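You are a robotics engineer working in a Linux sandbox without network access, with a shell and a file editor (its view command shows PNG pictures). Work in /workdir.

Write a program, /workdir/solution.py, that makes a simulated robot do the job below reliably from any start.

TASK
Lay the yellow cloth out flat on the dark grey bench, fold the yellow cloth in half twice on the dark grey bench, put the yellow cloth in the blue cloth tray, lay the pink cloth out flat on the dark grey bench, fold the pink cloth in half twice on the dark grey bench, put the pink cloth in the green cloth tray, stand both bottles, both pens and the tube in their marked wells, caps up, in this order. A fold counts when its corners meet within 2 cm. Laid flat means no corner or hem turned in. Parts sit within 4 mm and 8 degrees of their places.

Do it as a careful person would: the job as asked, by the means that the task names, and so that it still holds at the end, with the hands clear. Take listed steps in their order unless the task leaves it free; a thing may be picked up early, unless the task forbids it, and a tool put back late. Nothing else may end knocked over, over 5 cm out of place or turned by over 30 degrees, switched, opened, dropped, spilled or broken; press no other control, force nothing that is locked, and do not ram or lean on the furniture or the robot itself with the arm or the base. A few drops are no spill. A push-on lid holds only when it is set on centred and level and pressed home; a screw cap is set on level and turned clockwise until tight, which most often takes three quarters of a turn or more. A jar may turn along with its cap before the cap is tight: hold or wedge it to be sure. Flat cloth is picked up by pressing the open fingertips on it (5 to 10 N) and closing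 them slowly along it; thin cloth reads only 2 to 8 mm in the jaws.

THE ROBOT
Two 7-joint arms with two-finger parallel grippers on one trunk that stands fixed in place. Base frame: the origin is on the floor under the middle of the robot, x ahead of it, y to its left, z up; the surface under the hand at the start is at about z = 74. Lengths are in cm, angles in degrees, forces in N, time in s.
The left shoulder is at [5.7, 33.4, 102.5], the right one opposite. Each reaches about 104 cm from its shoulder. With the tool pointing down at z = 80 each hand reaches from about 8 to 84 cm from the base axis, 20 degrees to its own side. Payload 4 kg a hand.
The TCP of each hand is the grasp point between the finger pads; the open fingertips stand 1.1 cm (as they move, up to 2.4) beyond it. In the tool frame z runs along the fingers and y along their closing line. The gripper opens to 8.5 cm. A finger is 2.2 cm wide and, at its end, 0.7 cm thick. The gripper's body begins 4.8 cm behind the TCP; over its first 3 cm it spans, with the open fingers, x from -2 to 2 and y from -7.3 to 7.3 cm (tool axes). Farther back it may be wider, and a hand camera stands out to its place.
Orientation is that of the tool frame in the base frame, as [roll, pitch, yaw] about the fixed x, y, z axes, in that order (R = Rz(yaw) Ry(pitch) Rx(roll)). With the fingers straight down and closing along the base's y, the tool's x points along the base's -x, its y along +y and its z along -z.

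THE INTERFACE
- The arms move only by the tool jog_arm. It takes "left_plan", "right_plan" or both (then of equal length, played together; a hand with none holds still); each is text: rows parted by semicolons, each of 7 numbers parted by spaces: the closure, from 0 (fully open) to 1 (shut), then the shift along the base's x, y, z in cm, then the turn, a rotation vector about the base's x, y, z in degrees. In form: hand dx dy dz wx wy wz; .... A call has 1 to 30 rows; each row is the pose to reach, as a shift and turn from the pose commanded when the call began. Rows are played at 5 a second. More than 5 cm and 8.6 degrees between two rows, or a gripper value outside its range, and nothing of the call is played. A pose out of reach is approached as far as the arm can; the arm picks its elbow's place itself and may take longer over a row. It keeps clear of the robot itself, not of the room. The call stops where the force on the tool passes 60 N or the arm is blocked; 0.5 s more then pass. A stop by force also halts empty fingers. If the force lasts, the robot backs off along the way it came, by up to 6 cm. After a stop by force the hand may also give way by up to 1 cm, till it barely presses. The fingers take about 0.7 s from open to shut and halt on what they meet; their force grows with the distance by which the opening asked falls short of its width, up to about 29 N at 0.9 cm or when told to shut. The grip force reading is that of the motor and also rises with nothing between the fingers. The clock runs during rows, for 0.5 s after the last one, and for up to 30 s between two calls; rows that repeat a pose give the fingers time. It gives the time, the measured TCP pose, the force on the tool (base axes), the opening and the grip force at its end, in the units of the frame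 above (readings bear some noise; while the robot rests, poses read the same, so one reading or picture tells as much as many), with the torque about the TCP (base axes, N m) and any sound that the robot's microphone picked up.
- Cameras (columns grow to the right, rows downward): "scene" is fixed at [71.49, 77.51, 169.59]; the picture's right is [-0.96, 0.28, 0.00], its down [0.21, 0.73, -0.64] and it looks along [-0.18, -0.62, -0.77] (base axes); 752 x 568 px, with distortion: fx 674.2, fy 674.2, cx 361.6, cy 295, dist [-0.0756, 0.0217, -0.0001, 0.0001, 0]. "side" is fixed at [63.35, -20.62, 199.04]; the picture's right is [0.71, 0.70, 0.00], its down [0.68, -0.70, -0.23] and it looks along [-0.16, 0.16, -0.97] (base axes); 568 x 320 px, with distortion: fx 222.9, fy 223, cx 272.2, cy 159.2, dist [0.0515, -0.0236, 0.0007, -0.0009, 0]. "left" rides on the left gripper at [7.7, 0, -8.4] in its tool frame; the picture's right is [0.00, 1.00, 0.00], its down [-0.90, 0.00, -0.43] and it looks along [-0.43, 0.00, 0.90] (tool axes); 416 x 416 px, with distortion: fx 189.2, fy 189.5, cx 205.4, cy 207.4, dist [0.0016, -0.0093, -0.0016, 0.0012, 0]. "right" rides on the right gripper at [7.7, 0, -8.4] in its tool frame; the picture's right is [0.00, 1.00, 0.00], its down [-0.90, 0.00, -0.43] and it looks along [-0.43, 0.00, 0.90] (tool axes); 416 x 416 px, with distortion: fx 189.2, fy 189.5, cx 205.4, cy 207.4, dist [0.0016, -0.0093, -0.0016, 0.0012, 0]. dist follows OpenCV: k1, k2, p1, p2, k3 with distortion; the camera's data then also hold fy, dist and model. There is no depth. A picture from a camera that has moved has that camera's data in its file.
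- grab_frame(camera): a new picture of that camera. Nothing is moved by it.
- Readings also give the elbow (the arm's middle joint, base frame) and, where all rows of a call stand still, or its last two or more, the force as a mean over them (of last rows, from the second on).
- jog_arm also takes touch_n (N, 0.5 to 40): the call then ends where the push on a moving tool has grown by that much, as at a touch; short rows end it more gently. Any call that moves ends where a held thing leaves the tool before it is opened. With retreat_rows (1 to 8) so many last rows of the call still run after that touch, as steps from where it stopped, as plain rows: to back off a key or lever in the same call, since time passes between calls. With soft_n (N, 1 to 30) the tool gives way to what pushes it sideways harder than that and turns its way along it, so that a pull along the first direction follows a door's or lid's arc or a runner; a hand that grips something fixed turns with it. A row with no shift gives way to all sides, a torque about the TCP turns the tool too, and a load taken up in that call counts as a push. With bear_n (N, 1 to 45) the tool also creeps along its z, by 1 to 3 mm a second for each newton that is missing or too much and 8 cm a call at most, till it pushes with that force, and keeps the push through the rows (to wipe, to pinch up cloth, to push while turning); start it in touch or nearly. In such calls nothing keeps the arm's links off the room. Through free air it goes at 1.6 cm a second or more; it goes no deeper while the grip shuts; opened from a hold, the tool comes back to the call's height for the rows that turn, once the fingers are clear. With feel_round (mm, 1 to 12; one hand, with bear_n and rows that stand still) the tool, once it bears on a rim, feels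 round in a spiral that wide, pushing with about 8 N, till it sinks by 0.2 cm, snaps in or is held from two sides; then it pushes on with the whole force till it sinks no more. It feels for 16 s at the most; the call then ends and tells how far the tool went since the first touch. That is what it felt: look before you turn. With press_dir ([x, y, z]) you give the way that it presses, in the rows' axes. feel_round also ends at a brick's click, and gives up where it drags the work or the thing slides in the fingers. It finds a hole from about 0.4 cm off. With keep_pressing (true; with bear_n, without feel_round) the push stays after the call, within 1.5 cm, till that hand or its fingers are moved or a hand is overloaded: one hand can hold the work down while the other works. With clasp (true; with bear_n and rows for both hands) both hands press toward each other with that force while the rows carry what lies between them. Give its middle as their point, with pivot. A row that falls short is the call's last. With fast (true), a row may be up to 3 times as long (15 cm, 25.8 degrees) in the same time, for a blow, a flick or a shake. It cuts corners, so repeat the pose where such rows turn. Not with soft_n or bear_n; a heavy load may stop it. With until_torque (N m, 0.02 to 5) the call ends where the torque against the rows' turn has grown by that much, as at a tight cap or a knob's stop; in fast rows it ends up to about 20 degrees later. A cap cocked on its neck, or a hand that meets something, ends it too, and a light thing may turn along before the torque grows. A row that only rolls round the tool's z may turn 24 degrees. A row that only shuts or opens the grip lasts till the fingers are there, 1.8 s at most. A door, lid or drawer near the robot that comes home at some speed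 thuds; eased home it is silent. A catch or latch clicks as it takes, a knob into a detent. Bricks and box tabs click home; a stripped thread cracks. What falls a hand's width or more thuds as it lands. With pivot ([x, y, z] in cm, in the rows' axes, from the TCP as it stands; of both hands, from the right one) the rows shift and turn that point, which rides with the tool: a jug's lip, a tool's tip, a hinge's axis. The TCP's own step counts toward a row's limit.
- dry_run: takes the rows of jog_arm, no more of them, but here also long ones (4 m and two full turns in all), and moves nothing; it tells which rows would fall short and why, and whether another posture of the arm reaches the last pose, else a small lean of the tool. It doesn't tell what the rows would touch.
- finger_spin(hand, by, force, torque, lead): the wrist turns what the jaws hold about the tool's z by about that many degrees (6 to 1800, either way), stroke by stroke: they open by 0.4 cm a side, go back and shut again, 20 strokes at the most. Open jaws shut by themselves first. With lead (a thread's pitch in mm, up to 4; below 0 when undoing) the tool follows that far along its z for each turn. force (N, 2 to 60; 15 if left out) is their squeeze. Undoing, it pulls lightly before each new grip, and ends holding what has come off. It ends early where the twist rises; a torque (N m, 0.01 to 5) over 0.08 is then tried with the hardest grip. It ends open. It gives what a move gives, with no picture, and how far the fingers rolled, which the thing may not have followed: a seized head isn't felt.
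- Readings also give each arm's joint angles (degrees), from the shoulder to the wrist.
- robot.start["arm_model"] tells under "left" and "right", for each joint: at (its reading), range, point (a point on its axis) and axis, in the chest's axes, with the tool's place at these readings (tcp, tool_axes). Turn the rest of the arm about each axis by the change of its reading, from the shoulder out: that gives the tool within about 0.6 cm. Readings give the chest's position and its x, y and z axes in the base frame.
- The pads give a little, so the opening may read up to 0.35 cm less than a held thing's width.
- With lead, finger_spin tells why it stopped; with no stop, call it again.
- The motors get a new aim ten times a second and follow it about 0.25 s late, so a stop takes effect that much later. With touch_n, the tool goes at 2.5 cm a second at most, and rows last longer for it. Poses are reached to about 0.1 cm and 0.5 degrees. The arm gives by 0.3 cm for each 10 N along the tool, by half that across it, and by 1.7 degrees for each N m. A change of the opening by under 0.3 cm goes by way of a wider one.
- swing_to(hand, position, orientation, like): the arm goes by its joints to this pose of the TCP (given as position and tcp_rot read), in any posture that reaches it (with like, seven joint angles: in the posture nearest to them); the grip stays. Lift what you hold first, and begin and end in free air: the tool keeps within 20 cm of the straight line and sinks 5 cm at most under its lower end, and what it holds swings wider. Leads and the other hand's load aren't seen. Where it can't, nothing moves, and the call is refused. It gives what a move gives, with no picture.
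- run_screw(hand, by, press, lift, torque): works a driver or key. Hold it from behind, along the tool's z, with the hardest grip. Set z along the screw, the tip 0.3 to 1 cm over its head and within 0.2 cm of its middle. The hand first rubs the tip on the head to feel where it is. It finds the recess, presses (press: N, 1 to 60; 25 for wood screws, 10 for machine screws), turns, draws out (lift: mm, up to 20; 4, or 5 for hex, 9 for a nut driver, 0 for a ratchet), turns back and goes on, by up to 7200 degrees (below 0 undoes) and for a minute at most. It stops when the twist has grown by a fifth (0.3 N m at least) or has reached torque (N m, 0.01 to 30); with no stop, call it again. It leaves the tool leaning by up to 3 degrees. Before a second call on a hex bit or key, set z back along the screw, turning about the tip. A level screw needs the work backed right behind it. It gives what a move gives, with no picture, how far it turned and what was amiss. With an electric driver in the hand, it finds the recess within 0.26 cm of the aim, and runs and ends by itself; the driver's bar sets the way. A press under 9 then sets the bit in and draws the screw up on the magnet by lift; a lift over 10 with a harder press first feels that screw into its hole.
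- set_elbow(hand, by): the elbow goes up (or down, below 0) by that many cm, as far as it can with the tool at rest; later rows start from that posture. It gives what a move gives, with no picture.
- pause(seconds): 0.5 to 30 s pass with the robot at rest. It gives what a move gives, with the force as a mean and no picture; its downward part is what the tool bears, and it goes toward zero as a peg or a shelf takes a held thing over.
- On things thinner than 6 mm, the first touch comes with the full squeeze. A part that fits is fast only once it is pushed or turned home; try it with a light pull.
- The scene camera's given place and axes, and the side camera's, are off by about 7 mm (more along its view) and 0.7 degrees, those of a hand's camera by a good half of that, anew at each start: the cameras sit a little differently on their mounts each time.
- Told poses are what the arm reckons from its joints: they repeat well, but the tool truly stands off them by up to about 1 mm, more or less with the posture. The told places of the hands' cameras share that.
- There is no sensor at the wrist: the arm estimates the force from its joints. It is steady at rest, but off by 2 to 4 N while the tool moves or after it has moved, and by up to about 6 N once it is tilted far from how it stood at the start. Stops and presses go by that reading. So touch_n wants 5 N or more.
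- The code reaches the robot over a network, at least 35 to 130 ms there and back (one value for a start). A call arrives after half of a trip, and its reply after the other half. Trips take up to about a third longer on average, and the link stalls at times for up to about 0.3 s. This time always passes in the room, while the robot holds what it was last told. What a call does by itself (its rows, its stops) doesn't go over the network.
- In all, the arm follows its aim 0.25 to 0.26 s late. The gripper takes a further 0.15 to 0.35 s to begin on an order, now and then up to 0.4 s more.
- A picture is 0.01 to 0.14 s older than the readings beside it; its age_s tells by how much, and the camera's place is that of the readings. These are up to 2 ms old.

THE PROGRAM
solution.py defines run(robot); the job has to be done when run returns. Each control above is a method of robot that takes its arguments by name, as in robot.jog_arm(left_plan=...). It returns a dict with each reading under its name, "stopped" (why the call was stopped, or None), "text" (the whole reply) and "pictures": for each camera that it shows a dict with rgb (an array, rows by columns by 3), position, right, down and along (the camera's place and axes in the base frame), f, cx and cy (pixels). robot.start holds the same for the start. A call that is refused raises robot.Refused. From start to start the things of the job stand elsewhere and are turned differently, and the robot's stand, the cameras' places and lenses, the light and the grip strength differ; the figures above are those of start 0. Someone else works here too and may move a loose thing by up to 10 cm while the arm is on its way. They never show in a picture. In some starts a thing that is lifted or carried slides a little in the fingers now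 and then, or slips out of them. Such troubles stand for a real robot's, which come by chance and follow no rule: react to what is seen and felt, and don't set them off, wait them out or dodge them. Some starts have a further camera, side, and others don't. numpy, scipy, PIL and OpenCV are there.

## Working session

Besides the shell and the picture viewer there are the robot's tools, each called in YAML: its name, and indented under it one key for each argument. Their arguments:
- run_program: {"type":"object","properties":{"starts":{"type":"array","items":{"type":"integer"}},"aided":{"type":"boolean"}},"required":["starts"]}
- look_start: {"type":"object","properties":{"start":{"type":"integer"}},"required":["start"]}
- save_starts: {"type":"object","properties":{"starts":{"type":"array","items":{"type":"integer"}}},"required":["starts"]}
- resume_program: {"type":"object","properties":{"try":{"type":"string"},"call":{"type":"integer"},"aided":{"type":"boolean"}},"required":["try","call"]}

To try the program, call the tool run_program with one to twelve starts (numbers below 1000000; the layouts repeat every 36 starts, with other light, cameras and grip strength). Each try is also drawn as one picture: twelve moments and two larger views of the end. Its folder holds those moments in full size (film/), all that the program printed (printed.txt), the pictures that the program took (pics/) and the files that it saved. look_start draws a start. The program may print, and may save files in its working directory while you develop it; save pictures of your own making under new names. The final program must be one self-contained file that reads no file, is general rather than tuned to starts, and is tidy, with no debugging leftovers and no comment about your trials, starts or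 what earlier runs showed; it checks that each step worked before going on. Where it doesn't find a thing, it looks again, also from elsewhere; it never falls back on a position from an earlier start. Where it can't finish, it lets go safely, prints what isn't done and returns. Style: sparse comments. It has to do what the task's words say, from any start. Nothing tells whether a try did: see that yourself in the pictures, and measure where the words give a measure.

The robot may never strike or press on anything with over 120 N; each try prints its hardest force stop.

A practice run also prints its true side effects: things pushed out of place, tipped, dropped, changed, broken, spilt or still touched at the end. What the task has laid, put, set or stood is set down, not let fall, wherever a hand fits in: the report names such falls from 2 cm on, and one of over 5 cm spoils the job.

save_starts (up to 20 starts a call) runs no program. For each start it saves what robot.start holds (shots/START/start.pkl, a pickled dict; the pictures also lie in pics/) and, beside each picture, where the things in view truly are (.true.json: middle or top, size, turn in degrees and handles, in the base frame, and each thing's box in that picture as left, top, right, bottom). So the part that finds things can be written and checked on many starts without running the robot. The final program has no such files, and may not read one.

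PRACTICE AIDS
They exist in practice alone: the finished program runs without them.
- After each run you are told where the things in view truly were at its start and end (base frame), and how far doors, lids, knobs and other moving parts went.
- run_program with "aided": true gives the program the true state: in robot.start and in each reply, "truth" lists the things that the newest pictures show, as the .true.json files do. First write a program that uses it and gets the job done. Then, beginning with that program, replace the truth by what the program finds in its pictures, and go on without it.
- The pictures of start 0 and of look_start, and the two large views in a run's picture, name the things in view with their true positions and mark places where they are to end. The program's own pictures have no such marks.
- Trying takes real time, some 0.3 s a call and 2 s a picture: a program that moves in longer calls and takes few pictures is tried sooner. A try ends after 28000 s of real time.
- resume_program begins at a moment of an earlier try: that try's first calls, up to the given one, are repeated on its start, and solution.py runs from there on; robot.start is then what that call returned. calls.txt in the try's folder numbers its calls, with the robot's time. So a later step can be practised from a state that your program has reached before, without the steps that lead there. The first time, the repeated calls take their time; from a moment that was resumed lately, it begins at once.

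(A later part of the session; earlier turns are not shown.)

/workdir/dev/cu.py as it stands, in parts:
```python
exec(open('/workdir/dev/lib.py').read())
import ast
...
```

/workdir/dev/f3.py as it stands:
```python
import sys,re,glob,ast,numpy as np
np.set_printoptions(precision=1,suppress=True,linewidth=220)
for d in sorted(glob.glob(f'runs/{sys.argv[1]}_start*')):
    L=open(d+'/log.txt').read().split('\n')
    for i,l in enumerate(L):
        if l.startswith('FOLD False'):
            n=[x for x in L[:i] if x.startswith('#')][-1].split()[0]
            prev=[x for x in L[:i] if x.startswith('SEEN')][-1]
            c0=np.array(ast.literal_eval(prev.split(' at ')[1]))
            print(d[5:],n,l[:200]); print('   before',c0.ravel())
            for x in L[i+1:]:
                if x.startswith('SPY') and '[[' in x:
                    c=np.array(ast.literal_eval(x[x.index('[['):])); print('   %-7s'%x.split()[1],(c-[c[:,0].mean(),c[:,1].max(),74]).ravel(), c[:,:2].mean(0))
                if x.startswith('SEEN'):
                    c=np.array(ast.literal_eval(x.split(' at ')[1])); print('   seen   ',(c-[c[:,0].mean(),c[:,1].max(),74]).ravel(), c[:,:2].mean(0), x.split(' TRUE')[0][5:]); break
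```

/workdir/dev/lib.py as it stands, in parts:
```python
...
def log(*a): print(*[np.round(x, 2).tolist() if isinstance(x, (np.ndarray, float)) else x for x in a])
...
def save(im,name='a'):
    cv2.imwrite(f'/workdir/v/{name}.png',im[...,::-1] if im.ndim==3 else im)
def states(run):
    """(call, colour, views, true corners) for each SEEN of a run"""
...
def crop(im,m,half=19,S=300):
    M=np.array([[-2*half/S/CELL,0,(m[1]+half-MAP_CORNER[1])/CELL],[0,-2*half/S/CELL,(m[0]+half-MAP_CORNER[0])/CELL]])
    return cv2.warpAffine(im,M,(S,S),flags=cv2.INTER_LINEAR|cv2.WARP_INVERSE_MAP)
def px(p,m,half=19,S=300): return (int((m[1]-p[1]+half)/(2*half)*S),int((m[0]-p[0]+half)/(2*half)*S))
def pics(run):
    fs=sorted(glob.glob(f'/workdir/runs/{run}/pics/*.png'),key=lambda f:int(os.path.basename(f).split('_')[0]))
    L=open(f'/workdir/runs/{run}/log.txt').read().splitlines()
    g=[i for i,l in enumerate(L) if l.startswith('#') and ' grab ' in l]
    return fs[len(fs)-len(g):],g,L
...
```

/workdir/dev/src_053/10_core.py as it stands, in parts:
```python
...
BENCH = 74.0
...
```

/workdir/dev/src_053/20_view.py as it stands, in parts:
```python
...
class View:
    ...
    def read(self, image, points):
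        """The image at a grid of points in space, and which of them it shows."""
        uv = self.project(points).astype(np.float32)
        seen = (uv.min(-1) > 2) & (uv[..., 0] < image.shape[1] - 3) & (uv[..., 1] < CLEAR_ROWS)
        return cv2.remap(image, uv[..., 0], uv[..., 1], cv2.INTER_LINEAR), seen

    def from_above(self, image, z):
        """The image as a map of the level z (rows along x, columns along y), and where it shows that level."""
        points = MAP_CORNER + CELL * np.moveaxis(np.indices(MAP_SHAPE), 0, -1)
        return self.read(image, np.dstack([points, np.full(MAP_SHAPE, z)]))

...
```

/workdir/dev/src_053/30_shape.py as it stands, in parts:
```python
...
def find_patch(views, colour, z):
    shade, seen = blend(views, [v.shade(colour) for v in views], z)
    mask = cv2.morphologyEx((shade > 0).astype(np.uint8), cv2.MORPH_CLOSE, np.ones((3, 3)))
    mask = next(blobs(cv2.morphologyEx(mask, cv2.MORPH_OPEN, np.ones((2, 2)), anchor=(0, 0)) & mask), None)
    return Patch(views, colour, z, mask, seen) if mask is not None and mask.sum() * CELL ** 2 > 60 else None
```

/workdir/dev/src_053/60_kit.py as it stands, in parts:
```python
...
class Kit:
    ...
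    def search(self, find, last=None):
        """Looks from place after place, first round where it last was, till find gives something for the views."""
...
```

```bash
cd /workdir
sed -n '/^#192 /,/^#222 /p' runs/053_start0/log.txt | cut -c1-260; cat runs/053_start0/printed.txt
```

```text
#192 grab 1s t=401.7 right  
SEEN yellow area 383 notch 0.45 [27.5, 13.6, 27.9, 13.6] dent 0.24 whole  TRUE 0.52 74.9 [27.7, 0.4, 27.6, 0.7] at [[41.2, -14.6, 74.2], [41.2, 13.1, 74.1], [40.8, 13.2, 74.2], [41.2, -14.4, 74.9]]
FOLD False variant 1 [([41.8, -1.0, 76.5], 179, [16.0, -0.0]), ([53.4, -1.1, 76.5], -181, [-16.0, 0.0])]
#193 jog_ 5s t=406.8 l 41.7 -0.9 87.0 y179 l16,-0 F-3,-0,0 w4.52/0 r 53.4 -1.0 87.0 y-181 l-16,0 F-0,0,0 w4.48/0   
#194 grab 1s t=406.8 left  
#195 grab 2s t=406.8 right  
UNMOVED 0.0
MIDDLE left -13.85 14.15 pleat 0.0
MIDDLE right -14.45 14.05 pleat 0.0
#196 jog_ 3s t=409.0 l 41.8 -1.1 77.3 y179 l16,-0 F-0,0,-1 w4.52/0 r 53.4 -1.3 77.4 y-181 l-16,0 F-0,-1,0 w4.48/0   
#197 jog_ 6s t=410.7 l 41.8 -1.1 76.5 y179 l16,-0 F-2,2,9 w4.60/1 r 53.5 -1.2 76.6 y-181 l-16,0 F-3,-2,9 w4.52/1  {'bear_n': 8, 'press_dir': [0, 0, -1]} 
#198 jog_ 15s t=414.3 l 41.9 -1.1 76.8 y179 l16,-0 F-0,3,9 w1.36/1 r 53.6 -1.1 76.8 y-181 l-16,0 F-0,-0,9 w1.32/1  {'bear_n': 8, 'press_dir': [0, 0, -1]} 
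#199 jog_ 9s t=416.1 l 41.7 -1.0 76.8 y179 l16,-1 F0,1,2 w1.28/0 r 53.5 -1.2 76.8 y-181 l-16,0 F0,1,2 w1.28/0   
#200 jog_ 97s t=432.4 l 41.8 -1.1 76.8 y179 l16,-0 F-1,-0,4 w0.68/7 r 53.4 -1.3 76.7 y-181 l-16,0 F0,-0,3 w0.40/28   
#201 jog_ 38s t=438.8 l 41.8 -1.1 76.8 y179 l16,-0 F-0,0,-0 w0.68/6   
#202 jog_ 20s t=441.1 l 41.8 -1.0 90.8 y180 l16,-0 F-1,1,0 w0.68/6 r 53.4 -1.1 90.8 y-180 l-16,-0 F-0,1,-1 w0.40/28   
RUNWAY 6.42 [48.0, -5.1] [0.0, -1.0] 28
#203 jog_ 23s t=443.9 l 42.2 16.7 91.2 y180 l16,28 F0,1,-0 w0.64/5 r 53.8 16.7 91.2 y-180 l-16,28 F-1,1,-1 w0.36/29   
#204 grab 2s t=443.9 scene  
SPY hanging 90.7 [[41.9, 18.5, 76.3], [42.1, 19.1, 76.7], [41.4, 20.1, 77.3], [42.1, 16.7, 77.1]]
#205 jog_ 33s t=448.1 l 42.2 -6.3 76.9 y180 l16,28 F-1,2,0 w0.68/5 r 53.8 -6.3 77.0 y-180 l-16,28 F1,0,-1 w0.40/29   
#206 grab 2s t=448.1 scene  
SPY laid 76.4 [[41.6, 7.2, 74.1], [41.5, 7.4, 74.2], [41.2, 7.2, 74.5], [43.2, 4.3, 74.1]]
#207 jog_ 8s t=450.0 l 42.2 -5.3 77.8 y180 l16,28 F0,0,1 w3.00/0 r 53.8 -5.4 77.8 y-180 l-16,28 F1,-2,-1 w3.00/0   
#208 jog_ 4s t=451.5 l 42.2 -7.2 87.3 y180 l16,28 F-0,1,-1 w3.00/0 r 53.8 -7.2 87.3 y-179 l-16,28 F1,-1,1 w3.00/0   
#209 jog_ 5s t=456.3 l 46.0 10.4 107.0 y180 l0,0 F-1,2,0 w8.48/0 r 46.1 -14.6 107.1 y-180 l-0,0 F0,-3,-0 w8.52/0   
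#210 grab 1s t=456.3 left  
#211 grab 1s t=456.3 right  
SEEN yellow area 195 notch 0.34 [13.6, 13.7, 13.6, 14.1] dent 0.22 whole  TRUE 0.27 75.7 [0.2, 0.5, 3.5, 3.3] at [[41.6, 7.2, 74.1], [41.6, 7.4, 74.2], [41.3, 7.2, 74.6], [43.2, 4.3, 74.1]]
#212 jog_ 4s t=460.6 l 48.0 23.8 79.9 y92 l-1,-34 F-1,2,4 w8.52/1 r 38.2 -35.5 104.2 y-151 l-0,0 F-1,-0,2 w8.52/0   stopped in row 14 (left hand): the force on the tool passed its limit at 77 N (the readings are from after the stop); the commanded pose is now 
#213 jog_ 3s t=463.5 l 48.7 25.6 79.3 y89 l0,-39 F-2,2,6 w8.48/0 r 38.0 -36.2 104.0 y-150 l-0,-0 F-2,1,2 w8.52/0   stopped in row 10 (left hand): the force on the tool passed its limit at 67 N (the readings are from after the stop); the commanded pose is now t
#214 jog_ 2s t=465.3 l 48.6 25.5 101.9 y89 l0,-39 F-1,1,-1 w8.48/0   
#215 swin 3s t=468.3 l 42.0 26.0 106.0 y90 l-0,0 F-0,1,-2 w8.48/0  {'hand': 'left', 'position': [42.0, 26.0, 106.0], 'orientation': [179.99999999999997, 0.0, -90.00000000000003], 'like': [-20, 22, -45, 88, 15, 80, 56]} 
#216 swin 3s t=471.8 r 42.0 -26.1 106.0 y-90 l-0,-0 F0,-1,1 w8.52/0  {'hand': 'right', 'position': [42.0, -26.0, 106.0], 'orientation': [-179.99999999999997, 0.0, 90.00000000000003], 'like': [-20, 22, -45, 88, 15, 80, 56]} 
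#217 jog_ 3s t=474.2 l 48.1 25.0 79.9 y90 l0,-35 F-2,2,3 w8.48/0 r 38.0 -35.6 104.1 y-148 l0,-0 F-2,-1,0 w8.52/0   stopped in row 8 (left hand): the force on the tool passed its limit at 64 N (the readings are from after the stop); the commanded pose is now th
#218 jog_ 3s t=477.1 l 48.7 25.5 79.1 y90 l-0,-37 F0,3,7 w8.48/0 r 38.1 -36.0 103.9 y-150 l0,0 F-1,-0,0 w8.52/0   stopped in row 10 (left hand): the force on the tool passed its limit at 60 N (the readings are from after the stop); the commanded pose is now th
#219 jog_ 1s t=478.1 l 48.7 25.4 86.8 y90 l0,-37 F-1,0,-1 w8.48/0 r 38.1 -36.0 104.0 y-150 l0,0 F-0,0,1 w8.52/0   
#220 jog_ 3s t=480.9 l 38.0 36.0 104.1 y150 l0,-0 F0,1,-1 w8.48/0 r 38.0 -36.0 104.0 y-150 l0,0 F0,-0,2 w8.52/0   
Stopped: an arm could not get to its place: stopped in row 10 (left hand): the force on the tool passed its limit at 60 N (the readings are from after the stop); the commanded pose is now the measured one. Not done: the yellow cloth, the pink cloth, the alcohol bottle, the cleaner bottle, the flux pen, the oil pen, the swab tube.
```

```bash
cd /workdir && grep -h "^NOSE" runs/053*/log.txt | cut -c1-80; for s in 17 21 4 7 24 35; do echo == $s; grep -B1 "^SHORT" runs/053_start$s/log.txt | grep -v "^--" | cut -c1-420 | sed -E 's/ F[-0-9,]+ w[0-9./]+//g' | head -8; done
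```

```text
NOSE [49.88, -6.3] [-0.02, -1.0] lacking -1.8
NOSE [51.34, -16.12] [-0.03, -1.0] lacking -1.78
NOSE [52.08, -11.3] [0.04, -1.0] lacking -2.0
NOSE [46.1, -1.28] [-0.0, -1.0] lacking -1.73
NOSE [46.07, -1.28] [-0.01, -1.0] lacking -1.62
NOSE [35.88, -1.43] [-0.0, -1.0] lacking -2.07
NOSE [49.9, -6.2] [0.0, -1.0] lacking -1.7
NOSE [42.2, -6.2] [-0.0, -1.0] lacking -2.3
NOSE [39.86, -10.5] [-0.03, -1.0] lacking -1.8
NOSE [35.59, -10.69] [-0.03, -1.0] lacking -2.61
== 17
#73 jog_ 4s t=164.5 l 25.4 10.9 86.1 y90 l-1,-23 r 26.8 -36.2 86.9 y-90 l0,24   
SHORT ['right hand out of reach, approached as far as the arm can: row 7 (row 7: joint 1, 7 at its end (1 is at the shoulder); short by 1.1 cm and 1.0 degrees)'] [([-12.0, 19.9, -46.6, 142.1, -26.5, 13.8, 83.9], [19.39, 36.59, 142.19]), ([-175.4, -25.4, -119.9, 135.3, -40.2, 61.5, 175.9], [24.3, -30.0, 140.3])]
#74 jog_ 4s t=167.1 l 25.3 12.9 88.8 y90 l-1,-23 r 26.3 -39.8 90.7 y-90 l-0,25   
SHORT ['right hand out of reach, approached as far as the arm can: row 6 (row 6: joint 1, 7 at its end (1 is at the shoulder); short by 2.2 cm and 0.0 degrees)'] [([-20.4, 12.0, -47.0, 140.6, -31.3, 25.5, 92.3], [13.54, 36.6, 143.73]), ([-175.5, -24.4, -111.9, 128.3, -33.9, 71.4, 175.6], [23.8, -30.2, 140.49])]
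#268 jog_ 4s t=619.3 l 36.0 -10.3 107.1 y178 l16,0 r 55.5 -10.7 107.0 y-180 l-14,0   
SHORT ['left hand out of reach, approached as far as the arm can: row 14 (row 14: the arm would meet the other arm; short by 0.4 cm and 2.0 degrees)'] [([67.3, 24.1, 6.6, 73.1, 11.4, 75.6, -61.5], [13.23, 17.31, 140.79]), ([25.4, 45.7, 14.9, 35.0, -15.6, 113.3, -18.0], [33.61, -20.5, 131.7])]
#283 jog_ 3s t=654.8 l 28.3 -16.6 80.9 y179 l16,27 r 39.7 -16.9 81.4 y-181 l-16,28   
SHORT ['left hand out of reach, approached as far as the arm can: row 2 (row 2: the arm would meet the other arm; short by 0.5 cm and 0.0 degrees)'] [([80.9, 62.5, 8.6, 55.4, 14.4, 85.7, -78.6], [12.51, -3.8, 121.8]), ([2.7, 39.5, 1.1, 111.6, -38.2, 52.4, 27.5], [32.8, -32.3, 134.89])]
== 21
#323 jog_ 8s t=753.2 l 42.1 -7.7 107.0 y163 l13,-0 r 58.4 -13.5 107.0 y-166 l-4,4   
SHORT ['left hand out of reach, approached as far as the arm can: row 12 (row 12: the arm would meet the other arm; short by 0.8 cm and 4.0 degrees)'] [([20.7, 47.0, -81.3, 67.3, 60.1, 98.6, -68.9], [34.7, 23.29, 131.61]), ([29.7, 39.5, 30.6, 48.4, -23.6, 99.7, 6.1], [29.78, -20.2, 134.7])]
#324 jog_ 3s t=755.8 l 37.6 -9.0 107.0 y174 l15,0 r 62.0 -10.7 107.0 y-180 l-1,6   
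SHORT ['left hand out of reach, approached as far as the arm can: row 5 (row 5: the arm would meet the other arm; short by 1.8 cm and 6.0 degrees)'] [([24.6, 43.5, -78.7, 71.9, 57.6, 96.5, -86.7], [32.4, 22.09, 133.4]), ([21.3, 42.8, 8.2, 39.3, -11.7, 97.7, -17.0], [32.87, -23.09, 133.3])]
== 4
#123 jog_ 14s t=319.1 l 38.3 -0.6 90.7 y180 l16,-0 r 50.1 -0.6 91.0 y-180 l-16,-0   
SHORT ['left hand out of reach, approached as far as the arm can: row 5 (row 5: the arm would meet the other arm; short by 0.4 cm and 0.0 degrees)'] [([73.9, 25.2, 26.8, 107.2, 1.8, 39.5, -52.1], [11.59, 15.71, 140.4]), ([45.8, 51.1, 33.0, 59.4, -30.0, 91.0, -16.4], [29.39, -9.8, 128.58])]
#130 jog_ 2s t=331.2 l 41.3 -6.8 93.5 y180 l16,28 r 59.5 -6.9 95.1 y-180 l-12,29   
SHORT ['left hand out of reach, approached as far as the arm can: row 2 (row 2: the arm would meet the other arm; short by 1.9 cm and 0.0 degrees)'] [([76.3, 49.6, 28.6, 63.5, 7.9, 85.0, -56.1], [14.21, 1.8, 129.49]), ([21.0, 48.0, 23.8, 61.7, -47.3, 87.6, 5.6], [35.6, -22.29, 130.38])]
#131 jog_ 3s t=333.7 l 41.2 -6.8 93.7 y180 l16,28 r 61.0 -6.9 98.1 y-180 l-11,30   
SHORT ['left hand out of reach, approached as far as the arm can: row 1 (row 1: the arm would meet the other arm; short by 3.4 cm and 0.0 degrees)'] [([76.5, 49.3, 28.6, 63.6, 8.0, 85.2, -56.2], [14.1, 1.9, 129.7]), ([7.9, 47.0, -4.5, 56.0, -28.7, 83.1, -6.1], [36.49, -29.3, 131.21])]
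#262 jog_ 4s t=628.7 l 35.8 -1.0 100.2 y182 l16,1 r 52.5 -0.5 99.0 y-178 l-11,3   
SHORT ['left hand out of reach, approached as far as the arm can: row 16 (row 16: the arm would meet the other arm; short by 1.1 cm and 0.0 degrees)'] [([34.6, 19.2, -31.2, 97.2, 27.6, 62.3, -77.8], [17.48, 25.9, 142.3]), ([39.9, 45.4, 23.8, 51.5, -23.6, 95.0, -19.7], [29.5, -14.1, 131.8])]
== 7
#206 jog_ 3s t=473.5 l 30.9 -11.2 94.2 y180 l16,28 r 49.4 -11.3 95.2 y-181 l-16,28   
SHORT ['left hand out of reach, approached as far as the arm can: row 2 (row 2: the arm would meet the other arm; short by 1.1 cm and 0.0 degrees)'] [([51.6, 60.0, -60.2, 60.2, 60.1, 112.9, -99.2], [29.1, 5.21, 124.01]), ([2.8, 36.0, -8.3, 83.6, -26.7, 73.8, -0.1], [30.71, -32.3, 136.61])]
#207 jog_ 1s t=474.9 l 30.9 -11.3 94.2 y180 l16,28 r 51.0 -11.3 98.2 y-181 l-15,28   
SHORT ['left hand out of reach, approached as far as the arm can: row 1 (row 1: the arm would meet the other arm; short by 3.5 cm and 0.0 degrees)'] [([51.7, 60.1, -60.1, 60.1, 60.0, 113.0, -99.1], [29.11, 5.1, 123.91]), ([3.0, 35.9, -8.0, 77.7, -26.2, 79.0, -2.7], [30.61, -32.32, 136.59])]
#248 jog_ 7s t=563.7 l 36.8 3.0 94.2 y112 l6,-15 r 34.6 -14.9 96.9 y-159 l37,14   
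SHORT ['right hand out of reach, approached as far as the arm can: row 6 (row 6: joint 4 at its end (1 is at the shoulder); short by 3.4 cm and 0.0 degrees)'] [([13.3, 17.0, -31.2, 113.0, 2.8, 37.2, 23.9], [17.81, 30.8, 142.81]), ([-42.2, -26.2, -59.0, 144.8, -72.9, 22.3, 61.9], [-8.7, -20.78, 140.0])]
#249 jog_ 8s t=566.5 l 40.7 2.9 90.4 y112 l6,-15 r 37.4 -14.8 94.5 y-159 l37,14   
SHORT ['right hand out of reach, approached as far as the arm can: row 2 (row 2: joint 4 at its end (1 is at the shoulder); short by 1.9 cm and 0.0 degrees)'] [([13.6, 24.4, -28.5, 111.2, 6.2, 32.4, 25.0], [22.8, 29.61, 140.92]), ([-60.6, -11.6, -86.7, 144.8, -119.5, 6.3, 108.2], [0.48, -25.59, 143.6])]
== 24
#339 jog_ 7s t=752.7 l 38.7 -5.4 106.9 y176 l15,0 r 57.9 -6.0 107.0 y-180 l-5,6   
SHORT ['left hand out of reach, approached as far as the arm can: row 14 (row 14: the arm would meet the other arm; short by 0.8 cm and 4.0 degrees)'] [([30.7, 25.7, -42.3, 78.0, 31.9, 78.5, -70.9], [21.69, 24.51, 140.62]), ([30.9, 43.3, 22.5, 39.7, -22.6, 102.3, -17.5], [31.21, -18.61, 132.87])]
#353 jog_ 1s t=781.1 l 42.1 -12.3 92.6 y178 l16,27 r 62.8 -12.3 93.8 y-181 l-8,30   
SHORT ['left hand out of reach, approached as far as the arm can: row 2 (row 2: the arm would meet the other arm; short by 1.5 cm and 0.0 degrees)'] [([62.3, 56.1, -7.3, 47.2, 31.3, 96.6, -67.2], [22.7, 2.4, 126.01]), ([9.0, 48.5, 9.8, 60.6, -38.4, 81.9, 5.8], [37.31, -28.6, 130.3])]
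#354 jog_ 3s t=783.2 l 41.8 -12.3 93.2 y178 l16,27 r 64.3 -12.3 97.2 y-181 l-6,31   
SHORT ['left hand out of reach, approached as far as the arm can: row 1 (row 1: the arm would meet the other arm; short by 3.3 cm and 0.0 degrees)'] [([62.5, 55.8, -7.2, 46.9, 31.2, 97.3, -67.0], [22.49, 2.39, 126.19]), ([2.3, 47.5, -4.5, 56.5, -28.9, 80.4, -0.9], [37.01, -32.31, 130.9])]
#355 jog_ 1s t=784.3 l 41.9 -12.3 96.7 y178 l17,26   
SHORT ['left hand out of reach, approached as far as the arm can: row 1 (row 1: the arm would meet the other arm; short by 1.0 cm and 0.0 degrees)'] [([62.7, 53.9, -7.0, 44.0, 31.1, 100.7, -65.0], [22.11, 3.11, 127.31])]
== 35
#110 jog_ 5s t=275.6 l 37.5 -1.8 100.6 y179 l17,28 r 55.0 -1.9 103.1 y-180 l-15,28   
SHORT ['left hand out of reach, approached as far as the arm can: row 4 (row 4: the arm would meet the other arm; short by 2.5 cm and 0.0 degrees)'] [([100.5, 63.0, 95.4, 74.9, -32.7, 94.9, -16.5], [0.31, -4.41, 120.98]), ([21.2, 42.0, 11.2, 56.4, -38.2, 92.1, -10.4], [32.59, -23.3, 133.6])]
```

```bash
cd /workdir && grep -h "^SEEN" runs/053*/log.txt | awk '$4>360 && $4<392' | cut -c1-130 | sed 's/TRUE.*//' ; echo; grep -h "^SEEN" runs/053*/log.txt | awk '$4>700' | sed 's/TRUE.*//' | grep -v FLAT | cut -c1-110
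```

```text
SEEN yellow area 368 notch 1.9 [26.0, 24.6, 8.5, 20.2] dent 1.84 whole  
SEEN yellow area 383 notch 0.45 [27.5, 13.6, 27.9, 13.6] dent 0.24 whole  
SEEN yellow area 377 notch 1.11 [13.6, 27.3, 13.6, 27.7] dent 0.24 whole  
SEEN yellow area 376 notch 0.45 [13.6, 27.4, 13.6, 27.4] dent 0.24 whole  
SEEN pink area 373 notch 5.58 [22.4, 17.0, 17.2, 39.8] dent 5.36 whole  
SEEN pink area 381 notch 0.85 [13.4, 27.3, 13.7, 28.0] dent 0.27 whole  
SEEN pink area 380 notch 1.13 [13.6, 27.3, 13.6, 27.7] dent 0.23 whole  
SEEN yellow area 374 notch 0.45 [13.4, 27.4, 13.4, 27.4] dent 0.24 whole  
SEEN yellow area 370 notch 2.68 [27.8, 13.4, 27.8, 13.4] dent 1.0 whole  
SEEN yellow area 376 notch 1.61 [13.4, 27.8, 13.4, 27.8] dent 0.24 whole  
SEEN yellow area 380 notch 0.45 [27.6, 13.3, 27.6, 13.7] dent 0.26 whole  
SEEN yellow area 376 notch 0.31 [13.4, 27.5, 13.6, 27.3] dent 0.24 whole  
SEEN pink area 380 notch 0.45 [27.6, 13.6, 27.6, 13.6] dent 0.42 whole  
SEEN yellow area 384 notch 0.48 [27.8, 13.6, 27.8, 13.3] dent 0.26 whole  
SEEN yellow area 370 notch 4.21 [25.0, 11.5, 34.6, 22.5] dent 4.21 whole  
SEEN yellow area 379 notch 1.44 [13.6, 27.6, 13.6, 27.6] dent 0.24 whole  
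SEEN yellow area 380 notch 0.53 [13.6, 27.7, 13.6, 27.3] dent 0.31 whole  
SEEN pink area 375 notch 4.25 [23.7, 23.6, 12.5, 26.7] dent 4.08 whole  
SEEN pink area 379 notch 0.45 [27.5, 13.5, 27.0, 13.9] dent 0.24 whole  
SEEN pink area 382 notch 0.47 [13.3, 27.6, 13.7, 27.6] dent 0.24 whole  
SEEN yellow area 371 notch 0.48 [13.4, 26.9, 13.4, 27.3] dent 0.28 whole  
SEEN pink area 374 notch 0.5 [27.2, 13.4, 27.2, 13.4] dent 0.24 whole  
SEEN yellow area 386 notch 2.84 [24.3, 13.4, 23.6, 20.3] dent 2.84 whole  
SEEN yellow area 374 notch 0.53 [13.7, 27.0, 13.4, 27.0] dent 0.26 whole  
SEEN pink area 372 notch 0.91 [13.6, 26.6, 13.6, 27.3] dent 0.24 whole  

SEEN pink area 740 notch 0.97 [26.7, 27.3, 27.2, 27.1] dent 0.81 whole  
SEEN pink area 720 notch 2.0 [26.3, 26.5, 27.3, 27.0] dent 0.54 whole  
SEEN pink area 728 notch 2.31 [26.4, 27.4, 27.1, 26.9] dent 0.66 whole  
SEEN pink area 711 notch 2.49 [25.0, 27.1, 27.4, 27.2] dent 0.8 whole  
SEEN pink area 744 notch 1.41 [27.4, 27.4, 27.3, 26.8] dent 1.09 whole  
SEEN pink area 747 notch 1.06 [27.2, 27.4, 27.5, 26.9] dent 0.95 whole  
SEEN pink area 740 notch 1.36 [27.2, 27.3, 26.9, 27.0] dent 1.03 whole  
SEEN yellow area 716 notch 1.0 [26.3, 26.4, 26.6, 27.2] dent 0.42 whole  
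SEEN yellow area 730 notch 1.07 [26.5, 26.8, 27.2, 26.9] dent 0.27 whole  
SEEN yellow area 728 notch 1.27 [26.7, 26.3, 27.0, 27.3] dent 0.26 whole  
SEEN yellow area 723 notch 1.57 [26.2, 27.1, 27.0, 26.8] dent 0.4 whole  
SEEN yellow area 702 notch 1.54 [24.3, 27.4, 27.7, 26.1] dent 0.52 whole  
SEEN yellow area 730 notch 1.36 [27.3, 26.2, 26.7, 27.3] dent 0.24 whole  
SEEN yellow area 702 notch 1.12 [26.0, 27.1, 24.7, 27.1] dent 0.73 whole  
SEEN pink area 719 notch 0.99 [26.0, 26.8, 26.5, 27.3] dent 0.83 whole  
SEEN yellow area 744 notch 0.54 [26.0, 27.1, 27.9, 27.3] dent 0.28 whole  
SEEN yellow area 703 notch 0.68 [27.8, 26.9, 27.0, 23.8] dent 0.45 whole  
SEEN yellow area 722 notch 1.41 [27.3, 26.1, 25.2, 27.8] dent 0.61 whole  
SEEN yellow area 709 notch 1.25 [27.3, 24.4, 27.4, 27.6] dent 1.25 whole  
```

```bash
cd /workdir && cat > dev/sv2.py <<'E'
exec(open('/workdir/dev/lib.py').read())
# sv2.py size run:area,area run:area ...
S=int(sys.argv[1]); tiles=[]
for spec in sys.argv[2:]:
    run,areas=spec.split(':'); areas=areas.split(',')
    L=open(f'/workdir/runs/{run}/log.txt').read().splitlines()
    seen=[l for l in L if l.startswith('SEEN')]
    for l,(n,(col,vs,c)) in zip(seen,states(run).items()):
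        if l.split()[3] in areas and vs:
            ims=[v.from_above(v.rgb,BENCH+0.2) for v in vs]
            im=(sum(i.astype(np.float32)*s[...,None] for i,s in ims)/np.maximum(sum(s.astype(int) for _,s in ims),1)[...,None]).astype(np.uint8)
            p=find_patch(vs,col,BENCH+0.2); m=p.middle
            t=crop(im,m,18,S)
            for k,q in enumerate(c): cv2.circle(t,px(q,m,18,S),2,(255,0,0),-1)
            cv2.putText(t,f'{run[9:]}#{n} {l.split()[3]} top{l.split("TRUE")[1].split()[1]}',(3,14),0,0.45,(255,255,255),1); tiles.append(t)
k=1200//S
while len(tiles)%k: tiles.append(tiles[0]*0)
save(np.vstack([np.hstack(tiles[i:i+k]) for i in range(0,len(tiles),k)]))
E
python3 dev/sv2.py 300 053_start24:376 053_start3:379 053_start13:740,720,728,744,747 053_start21:730,728,723,702 && echo ok
```

```text
ok
```

View /workdir/v/a.png

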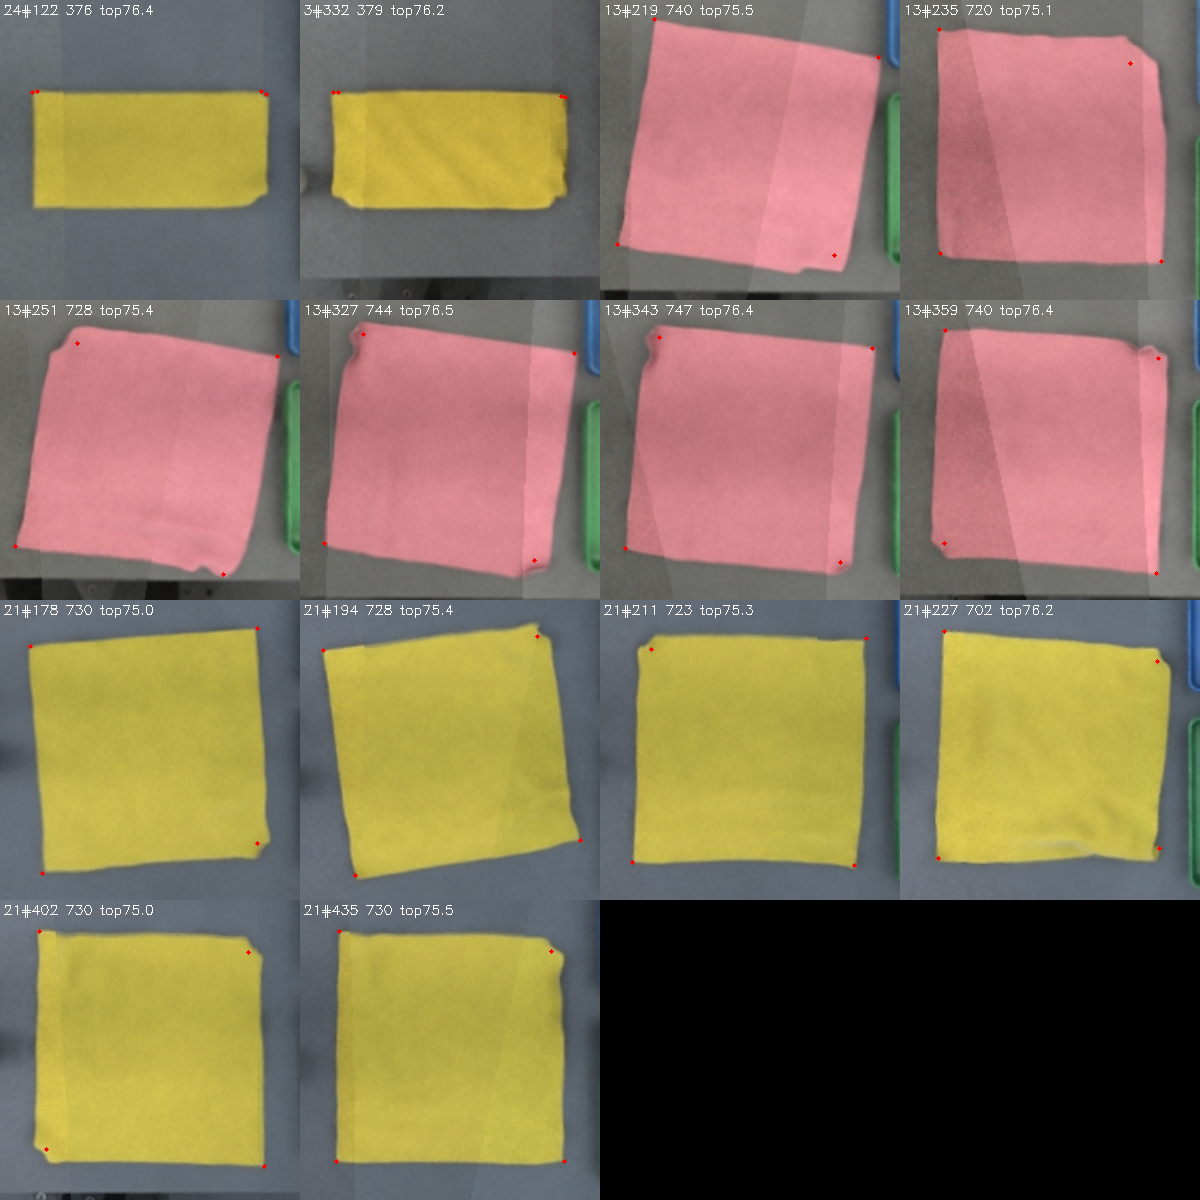

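```bash
cd /workdir && python3 - <<'E'
import glob,re,numpy as np
rows=[]
for d in sorted(glob.glob('runs/05[03]_start*')):
    for l in open(d+'/log.txt'):
        if l.startswith('SEEN'): s=l
        if l.startswith('CORNER'):
            m=re.search(r'size ([-\d.]+) true in ([-\d.]+) side ([-\d.]+) z ([-\d.]+)',l)
            rows.append((d[5:],int(l.split()[1]),*map(float,m.groups()),float(s.split()[5]),s.split()[3]))
rows=[r for r in rows if r[2]>0.45 or r[3]>0.55 or r[5]>0.55]
for r in sorted(rows,key=lambda r:r[2]): print(r)
E
```

```text
('050_start44', 1, 0.0, -0.35, 0.21, 0.7, 1.28, '743')
('050_start44', 1, -0.0, -0.36, 0.12, 0.7, 0.56, '751')
('050_start14', 3, 0.08, -0.42, -0.01, 0.6, 0.83, '734')
('050_start52', 2, 0.08, -0.27, 0.02, 0.6, 0.68, '748')
('053_start3', 2, 0.16, -0.06, -0.17, 0.6, 0.36, '763')
('053_start3', 1, 0.17, -0.11, 0.17, 0.7, 0.43, '745')
('053_start21', 3, 0.19, -0.44, -0.02, 0.6, 0.28, '738')
('050_start52', 1, 0.21, -0.21, 0.14, 0.6, 0.62, '757')
('050_start44', 2, 0.22, -0.49, -0.36, 0.6, 0.78, '734')
('053_start21', 2, 0.22, -0.41, 0.15, 0.7, 1.7, '730')
('053_start24', 3, 0.22, 0.03, -0.53, 0.6, 0.49, '746')
('050_start44', 2, 0.26, -0.44, -0.41, 0.6, 1.02, '726')
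('050_start44', 3, 0.26, -0.31, 0.11, 1.1, 0.78, '734')
('050_start33', 0, 0.28, -0.07, -0.01, 0.7, 0.39, '761')
('053_start0', 3, 0.28, -0.21, 0.21, 0.8, 0.55, '767')
('050_start1', 3, 0.32, -0.24, 0.2, 0.7, 0.64, '740')
('050_start20', 1, 0.33, 0.05, 0.44, 0.8, 0.69, '732')
('050_start52', 3, 0.33, -0.09, 0.24, 0.7, 0.68, '748')
('053_start24', 1, 0.33, 0.05, -0.38, 0.6, 1.6, '750')
('050_start1', 3, 0.34, -0.15, 0.15, 0.7, 0.55, '741')
('050_start30', 3, 0.34, -0.08, -0.28, 0.8, 2.21, '744')
('050_start52', 2, 0.34, -0.09, 0.28, 0.6, 0.62, '757')
('053_start3', 3, 0.34, -0.36, 0.06, 0.6, 0.36, '763')
('050_start44', 3, 0.37, 0.09, -0.14, 0.6, 0.56, '751')
('053_start0', 3, 0.39, -0.18, 0.24, 0.7, 0.5, '758')
('050_start30', 3, 0.4, -0.09, -0.26, 0.8, 2.68, '747')
('050_start59', 2, 0.4, 0.03, -0.48, 0.6, 0.47, '749')
('050_start44', 2, 0.41, -0.16, 0.34, 0.8, 0.56, '751')
('050_start11', 1, 0.42, 0.35, -0.08, 0.6, 0.64, '761')
('050_start44', 2, 0.42, -0.14, 0.42, 0.8, 1.28, '743')
('050_start33', 3, 0.43, 1.01, 0.24, 1.1, 0.61, '759')
('050_start20', 0, 0.46, 0.22, 0.05, 0.3, 0.53, '734')
('053_start13', 0, 0.47, 0.26, -0.38, 0.0, 2.11, '752')
('053_start13', 0, 0.5, 0.14, -0.46, 0.0, 0.73, '750')
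('053_start7', 3, 0.51, 0.15, -0.18, 0.0, 0.77, '740')
('050_start30', 0, 0.52, -0.18, -0.8, 0.5, 0.58, '748')
('050_start33', 0, 0.53, 0.17, 0.21, 0.9, 0.61, '759')
('050_start44', 0, 0.53, 0.18, -0.17, 0.0, 0.78, '734')
('050_start44', 0, 0.54, 0.19, -0.17, 0.0, 1.02, '726')
('053_start0', 0, 0.54, 0.47, -0.11, 0.3, 1.69, '760')
('050_start1', 2, 0.55, 0.27, -0.23, 0.4, 0.44, '742')
('050_start1', 2, 0.55, 0.27, -0.26, 0.4, 0.45, '743')
('050_start1', 2, 0.55, 0.26, -0.25, 0.4, 0.43, '742')
('050_start1', 2, 0.55, 0.27, -0.23, 0.4, 0.46, '744')
('050_start11', 1, 0.55, 0.0, 0.72, 1.1, 0.47, '759')
('050_start1', 2, 0.56, 0.28, -0.26, 0.4, 0.56, '750')
('050_start1', 2, 0.56, 0.28, -0.25, 0.4, 0.44, '743')
('050_start1', 2, 0.57, 0.29, -0.27, 0.4, 0.44, '742')
('050_start1', 2, 0.57, 0.29, -0.26, 0.4, 0.48, '743')
('050_start59', 1, 0.57, 0.28, 0.42, 1.0, 0.61, '745')
('053_start35', 3, 0.57, 0.18, 0.4, 1.1, 0.42, '757')
('050_start1', 1, 0.58, 0.44, 0.37, 0.0, 0.8, '744')
('050_start1', 2, 0.59, 0.31, -0.2, 0.4, 0.42, '742')
('050_start1', 2, 0.59, 0.31, -0.21, 0.4, 0.45, '743')
('050_start1', 2, 0.59, 0.31, -0.24, 0.4, 0.46, '743')
('050_start1', 2, 0.59, 0.31, -0.21, 0.4, 0.47, '743')
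('050_start1', 2, 0.59, 0.31, -0.21, 0.4, 0.45, '743')
('053_start4', 1, 0.59, -0.31, -0.08, 1.2, 0.54, '741')
('050_start1', 2, 0.6, 0.32, -0.22, 0.4, 0.5, '743')
('050_start1', 2, 0.61, 0.33, -0.21, 0.4, 0.47, '743')
('050_start1', 2, 0.61, 0.32, -0.18, 0.4, 0.47, '744')
('053_start17', 3, 0.61, 0.41, -0.16, 0.0, 0.69, '745')
('050_start1', 2, 0.62, 0.34, -0.2, 0.4, 0.44, '742')
('050_start1', 2, 0.62, 0.34, -0.2, 0.4, 0.47, '744')
('050_start1', 2, 0.62, 0.34, -0.23, 0.4, 0.49, '744')
('050_start14', 2, 0.62, 0.34, -0.46, 0.5, 0.83, '734')
('050_start1', 2, 0.63, 0.35, -0.19, 0.4, 0.48, '743')
('050_start1', 2, 0.63, 0.35, -0.24, 0.4, 0.46, '743')
('050_start59', 3, 0.63, 0.1, -0.23, 0.7, 0.47, '749')
('050_start1', 2, 0.64, 0.35, -0.2, 0.4, 0.49, '742')
('053_start0', 1, 0.64, -0.32, -0.47, 1.0, 0.5, '758')
('050_start1', 2, 0.65, 0.37, -0.21, 0.4, 0.55, '744')
('050_start1', 2, 0.65, 0.37, -0.22, 0.4, 0.46, '743')
('050_start33', 3, 0.65, 0.58, 0.09, 1.1, 0.39, '761')
('053_start17', 3, 0.65, 0.59, -0.47, 0.0, 0.99, '742')
('050_start1', 2, 0.66, 0.38, -0.23, 0.4, 0.47, '743')
('050_start1', 1, 0.68, 0.26, 0.26, 1.2, 0.9, '740')
('050_start20', 3, 0.68, 0.05, -0.02, 0.6, 0.55, '749')
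('050_start11', 2, 0.7, 0.08, 0.26, 0.4, 0.61, '765')
('050_start5', 3, 0.76, 0.56, 1.0, 0.0, 1.61, '744')
('050_start52', 3, 0.78, 0.34, -0.38, 0.8, 0.95, '745')
('050_start1', 1, 0.79, 0.36, 0.22, 1.2, 0.55, '741')
('050_start14', 3, 0.82, 0.1, 0.14, 1.3, 0.72, '750')
('050_start30', 1, 0.82, 0.41, 0.23, 1.2, 0.58, '748')
('050_start47', 3, 0.82, 0.47, 0.26, 1.2, 0.64, '737')
('053_start24', 1, 0.84, 0.42, 0.07, 0.8, 0.34, '754')
('050_start52', 1, 0.85, 0.64, -0.21, 1.3, 0.57, '761')
('053_start21', 3, 0.85, 1.63, 0.64, 0.0, 1.7, '730')
('050_start47', 3, 0.86, 0.44, -0.15, 1.4, 0.51, '742')
('053_start0', 1, 0.86, 0.02, -0.08, 0.9, 0.6, '761')
('053_start0', 1, 0.86, 0.01, -0.07, 0.9, 0.55, '767')
('053_start28', 3, 0.86, 1.8, -0.37, 0.0, 1.16, '737')
('053_start21', 1, 0.87, 0.24, 0.24, 1.4, 1.09, '734')
('050_start30', 1, 0.9, 0.33, 0.09, 1.0, 1.07, '758')
('050_start26', 1, 0.93, 0.15, 0.38, 1.1, 1.05, '741')
('050_start26', 1, 0.94, 0.15, 0.37, 1.1, 0.5, '746')
('050_start44', 3, 0.94, 1.52, 0.15, 1.4, 1.02, '726')
('050_start52', 2, 0.94, 0.39, 0.03, 1.2, 0.95, '745')
('053_start21', 3, 0.94, 1.08, 0.1, 1.2, 1.09, '734')
('050_start5', 1, 0.97, 1.88, -0.28, 0.0, 1.61, '744')
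('050_start44', 3, 0.99, 1.13, 0.14, 1.5, 1.28, '743')
('050_start52', 2, 0.99, 0.56, 0.19, 0.7, 0.78, '741')
('053_start21', 1, 0.99, 0.35, 0.35, 1.4, 0.28, '738')
('050_start11', 1, 1.01, 2.2, -0.56, 0.0, 1.06, '743')
('050_start1', 3, 1.02, 1.19, -0.04, 1.4, 0.83, '740')
('050_start1', 1, 1.02, 0.39, 0.17, 1.4, 0.85, '744')
('050_start14', 1, 1.02, 0.68, -0.32, 1.1, 0.83, '734')
('050_start1', 3, 1.03, 1.06, 0.06, 1.4, 0.9, '740')
('050_start11', 1, 1.04, 2.23, -0.52, 0.0, 1.04, '748')
('050_start14', 1, 1.05, 0.84, -0.56, 1.1, 0.72, '750')
('050_start26', 3, 1.05, 0.59, 0.19, 1.1, 1.05, '741')
('050_start1', 1, 1.06, 0.43, 0.19, 1.4, 0.64, '740')
('050_start14', 1, 1.06, 0.77, -0.59, 1.1, 1.26, '743')
('053_start0', 3, 1.06, 0.92, 0.27, 1.7, 0.6, '761')
('050_start5', 1, 1.07, 2.22, -0.07, 0.0, 1.39, '745')
('050_start1', 3, 1.08, 1.33, -0.09, 1.5, 0.85, '744')
('053_start21', 3, 1.09, 1.9, -0.74, 0.9, 1.25, '732')
('050_start30', 3, 1.13, 0.64, 0.35, 1.2, 1.34, '754')
('053_start0', 3, 1.15, 1.01, 0.37, 1.7, 1.69, '760')
('053_start24', 3, 1.17, 2.11, -0.56, 0.9, 1.13, '746')
('053_start28', 3, 1.18, 0.2, -0.09, 1.5, 0.26, '753')
('053_start35', 3, 1.19, 2.78, -0.5, 0.0, 1.42, '751')
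('050_start30', 3, 1.22, 0.72, 0.21, 1.2, 1.07, '758')
('050_start1', 1, 1.23, 0.64, -0.15, 1.7, 0.52, '745')
('050_start52', 1, 1.24, 2.36, -0.37, 0.0, 1.62, '750')
('050_start1', 3, 1.26, 2.4, -0.17, 0.0, 2.64, '733')
('050_start30', 1, 1.26, 0.84, 0.28, 1.6, 0.63, '753')
('053_start35', 3, 1.26, 1.95, 0.53, 0.9, 1.27, '753')
('050_start11', 3, 1.28, 1.46, 0.36, 1.2, 1.04, '748')
('050_start1', 1, 1.3, 0.76, 0.19, 1.7, 0.83, '740')
('050_start33', 1, 1.31, 1.62, -0.22, 1.1, 1.29, '752')
('050_start44', 3, 1.34, 2.15, -0.13, 0.0, 1.65, '725')
('053_start24', 3, 1.37, 2.27, 0.03, 0.0, 1.6, '750')
('050_start47', 3, 1.38, 2.67, 0.26, 0.0, 1.61, '740')
('050_start30', 1, 1.46, 2.03, 0.03, 1.9, 1.09, '743')
('050_start30', 1, 1.46, 2.17, 0.29, 0.0, 1.91, '738')
('050_start30', 1, 1.52, 2.41, 0.14, 1.3, 1.52, '745')
('050_start30', 1, 1.7, 1.77, 0.07, 1.7, 1.34, '754')
('050_start30', 1, 1.85, 2.51, -0.07, 0.0, 2.21, '744')
('053_start21', 1, 1.86, 1.05, 0.02, 2.1, 1.25, '732')
('050_start14', 3, 1.92, 1.52, 0.2, 2.2, 1.26, '743')
('053_start13', 3, 2.02, 2.74, 0.39, 0.0, 2.11, '752')
('050_start47', 3, 2.03, 2.28, -0.04, 2.1, 1.51, '742')
('053_start7', 3, 2.03, 1.15, -0.11, 2.0, 0.92, '738')
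('053_start0', 1, 2.14, 1.21, -0.13, 2.1, 1.69, '760')
('053_start13', 3, 2.2, 2.86, 0.01, 0.0, 2.41, '748')
('050_start1', 1, 2.25, 3.01, -0.28, 2.0, 2.38, '744')
('050_start14', 1, 2.27, 1.63, 0.07, 1.0, 2.13, '729')
('050_start1', 1, 2.33, 4.43, 0.12, 0.0, 2.64, '733')
('050_start30', 1, 2.87, 3.31, -0.12, 0.0, 2.68, '747')
```

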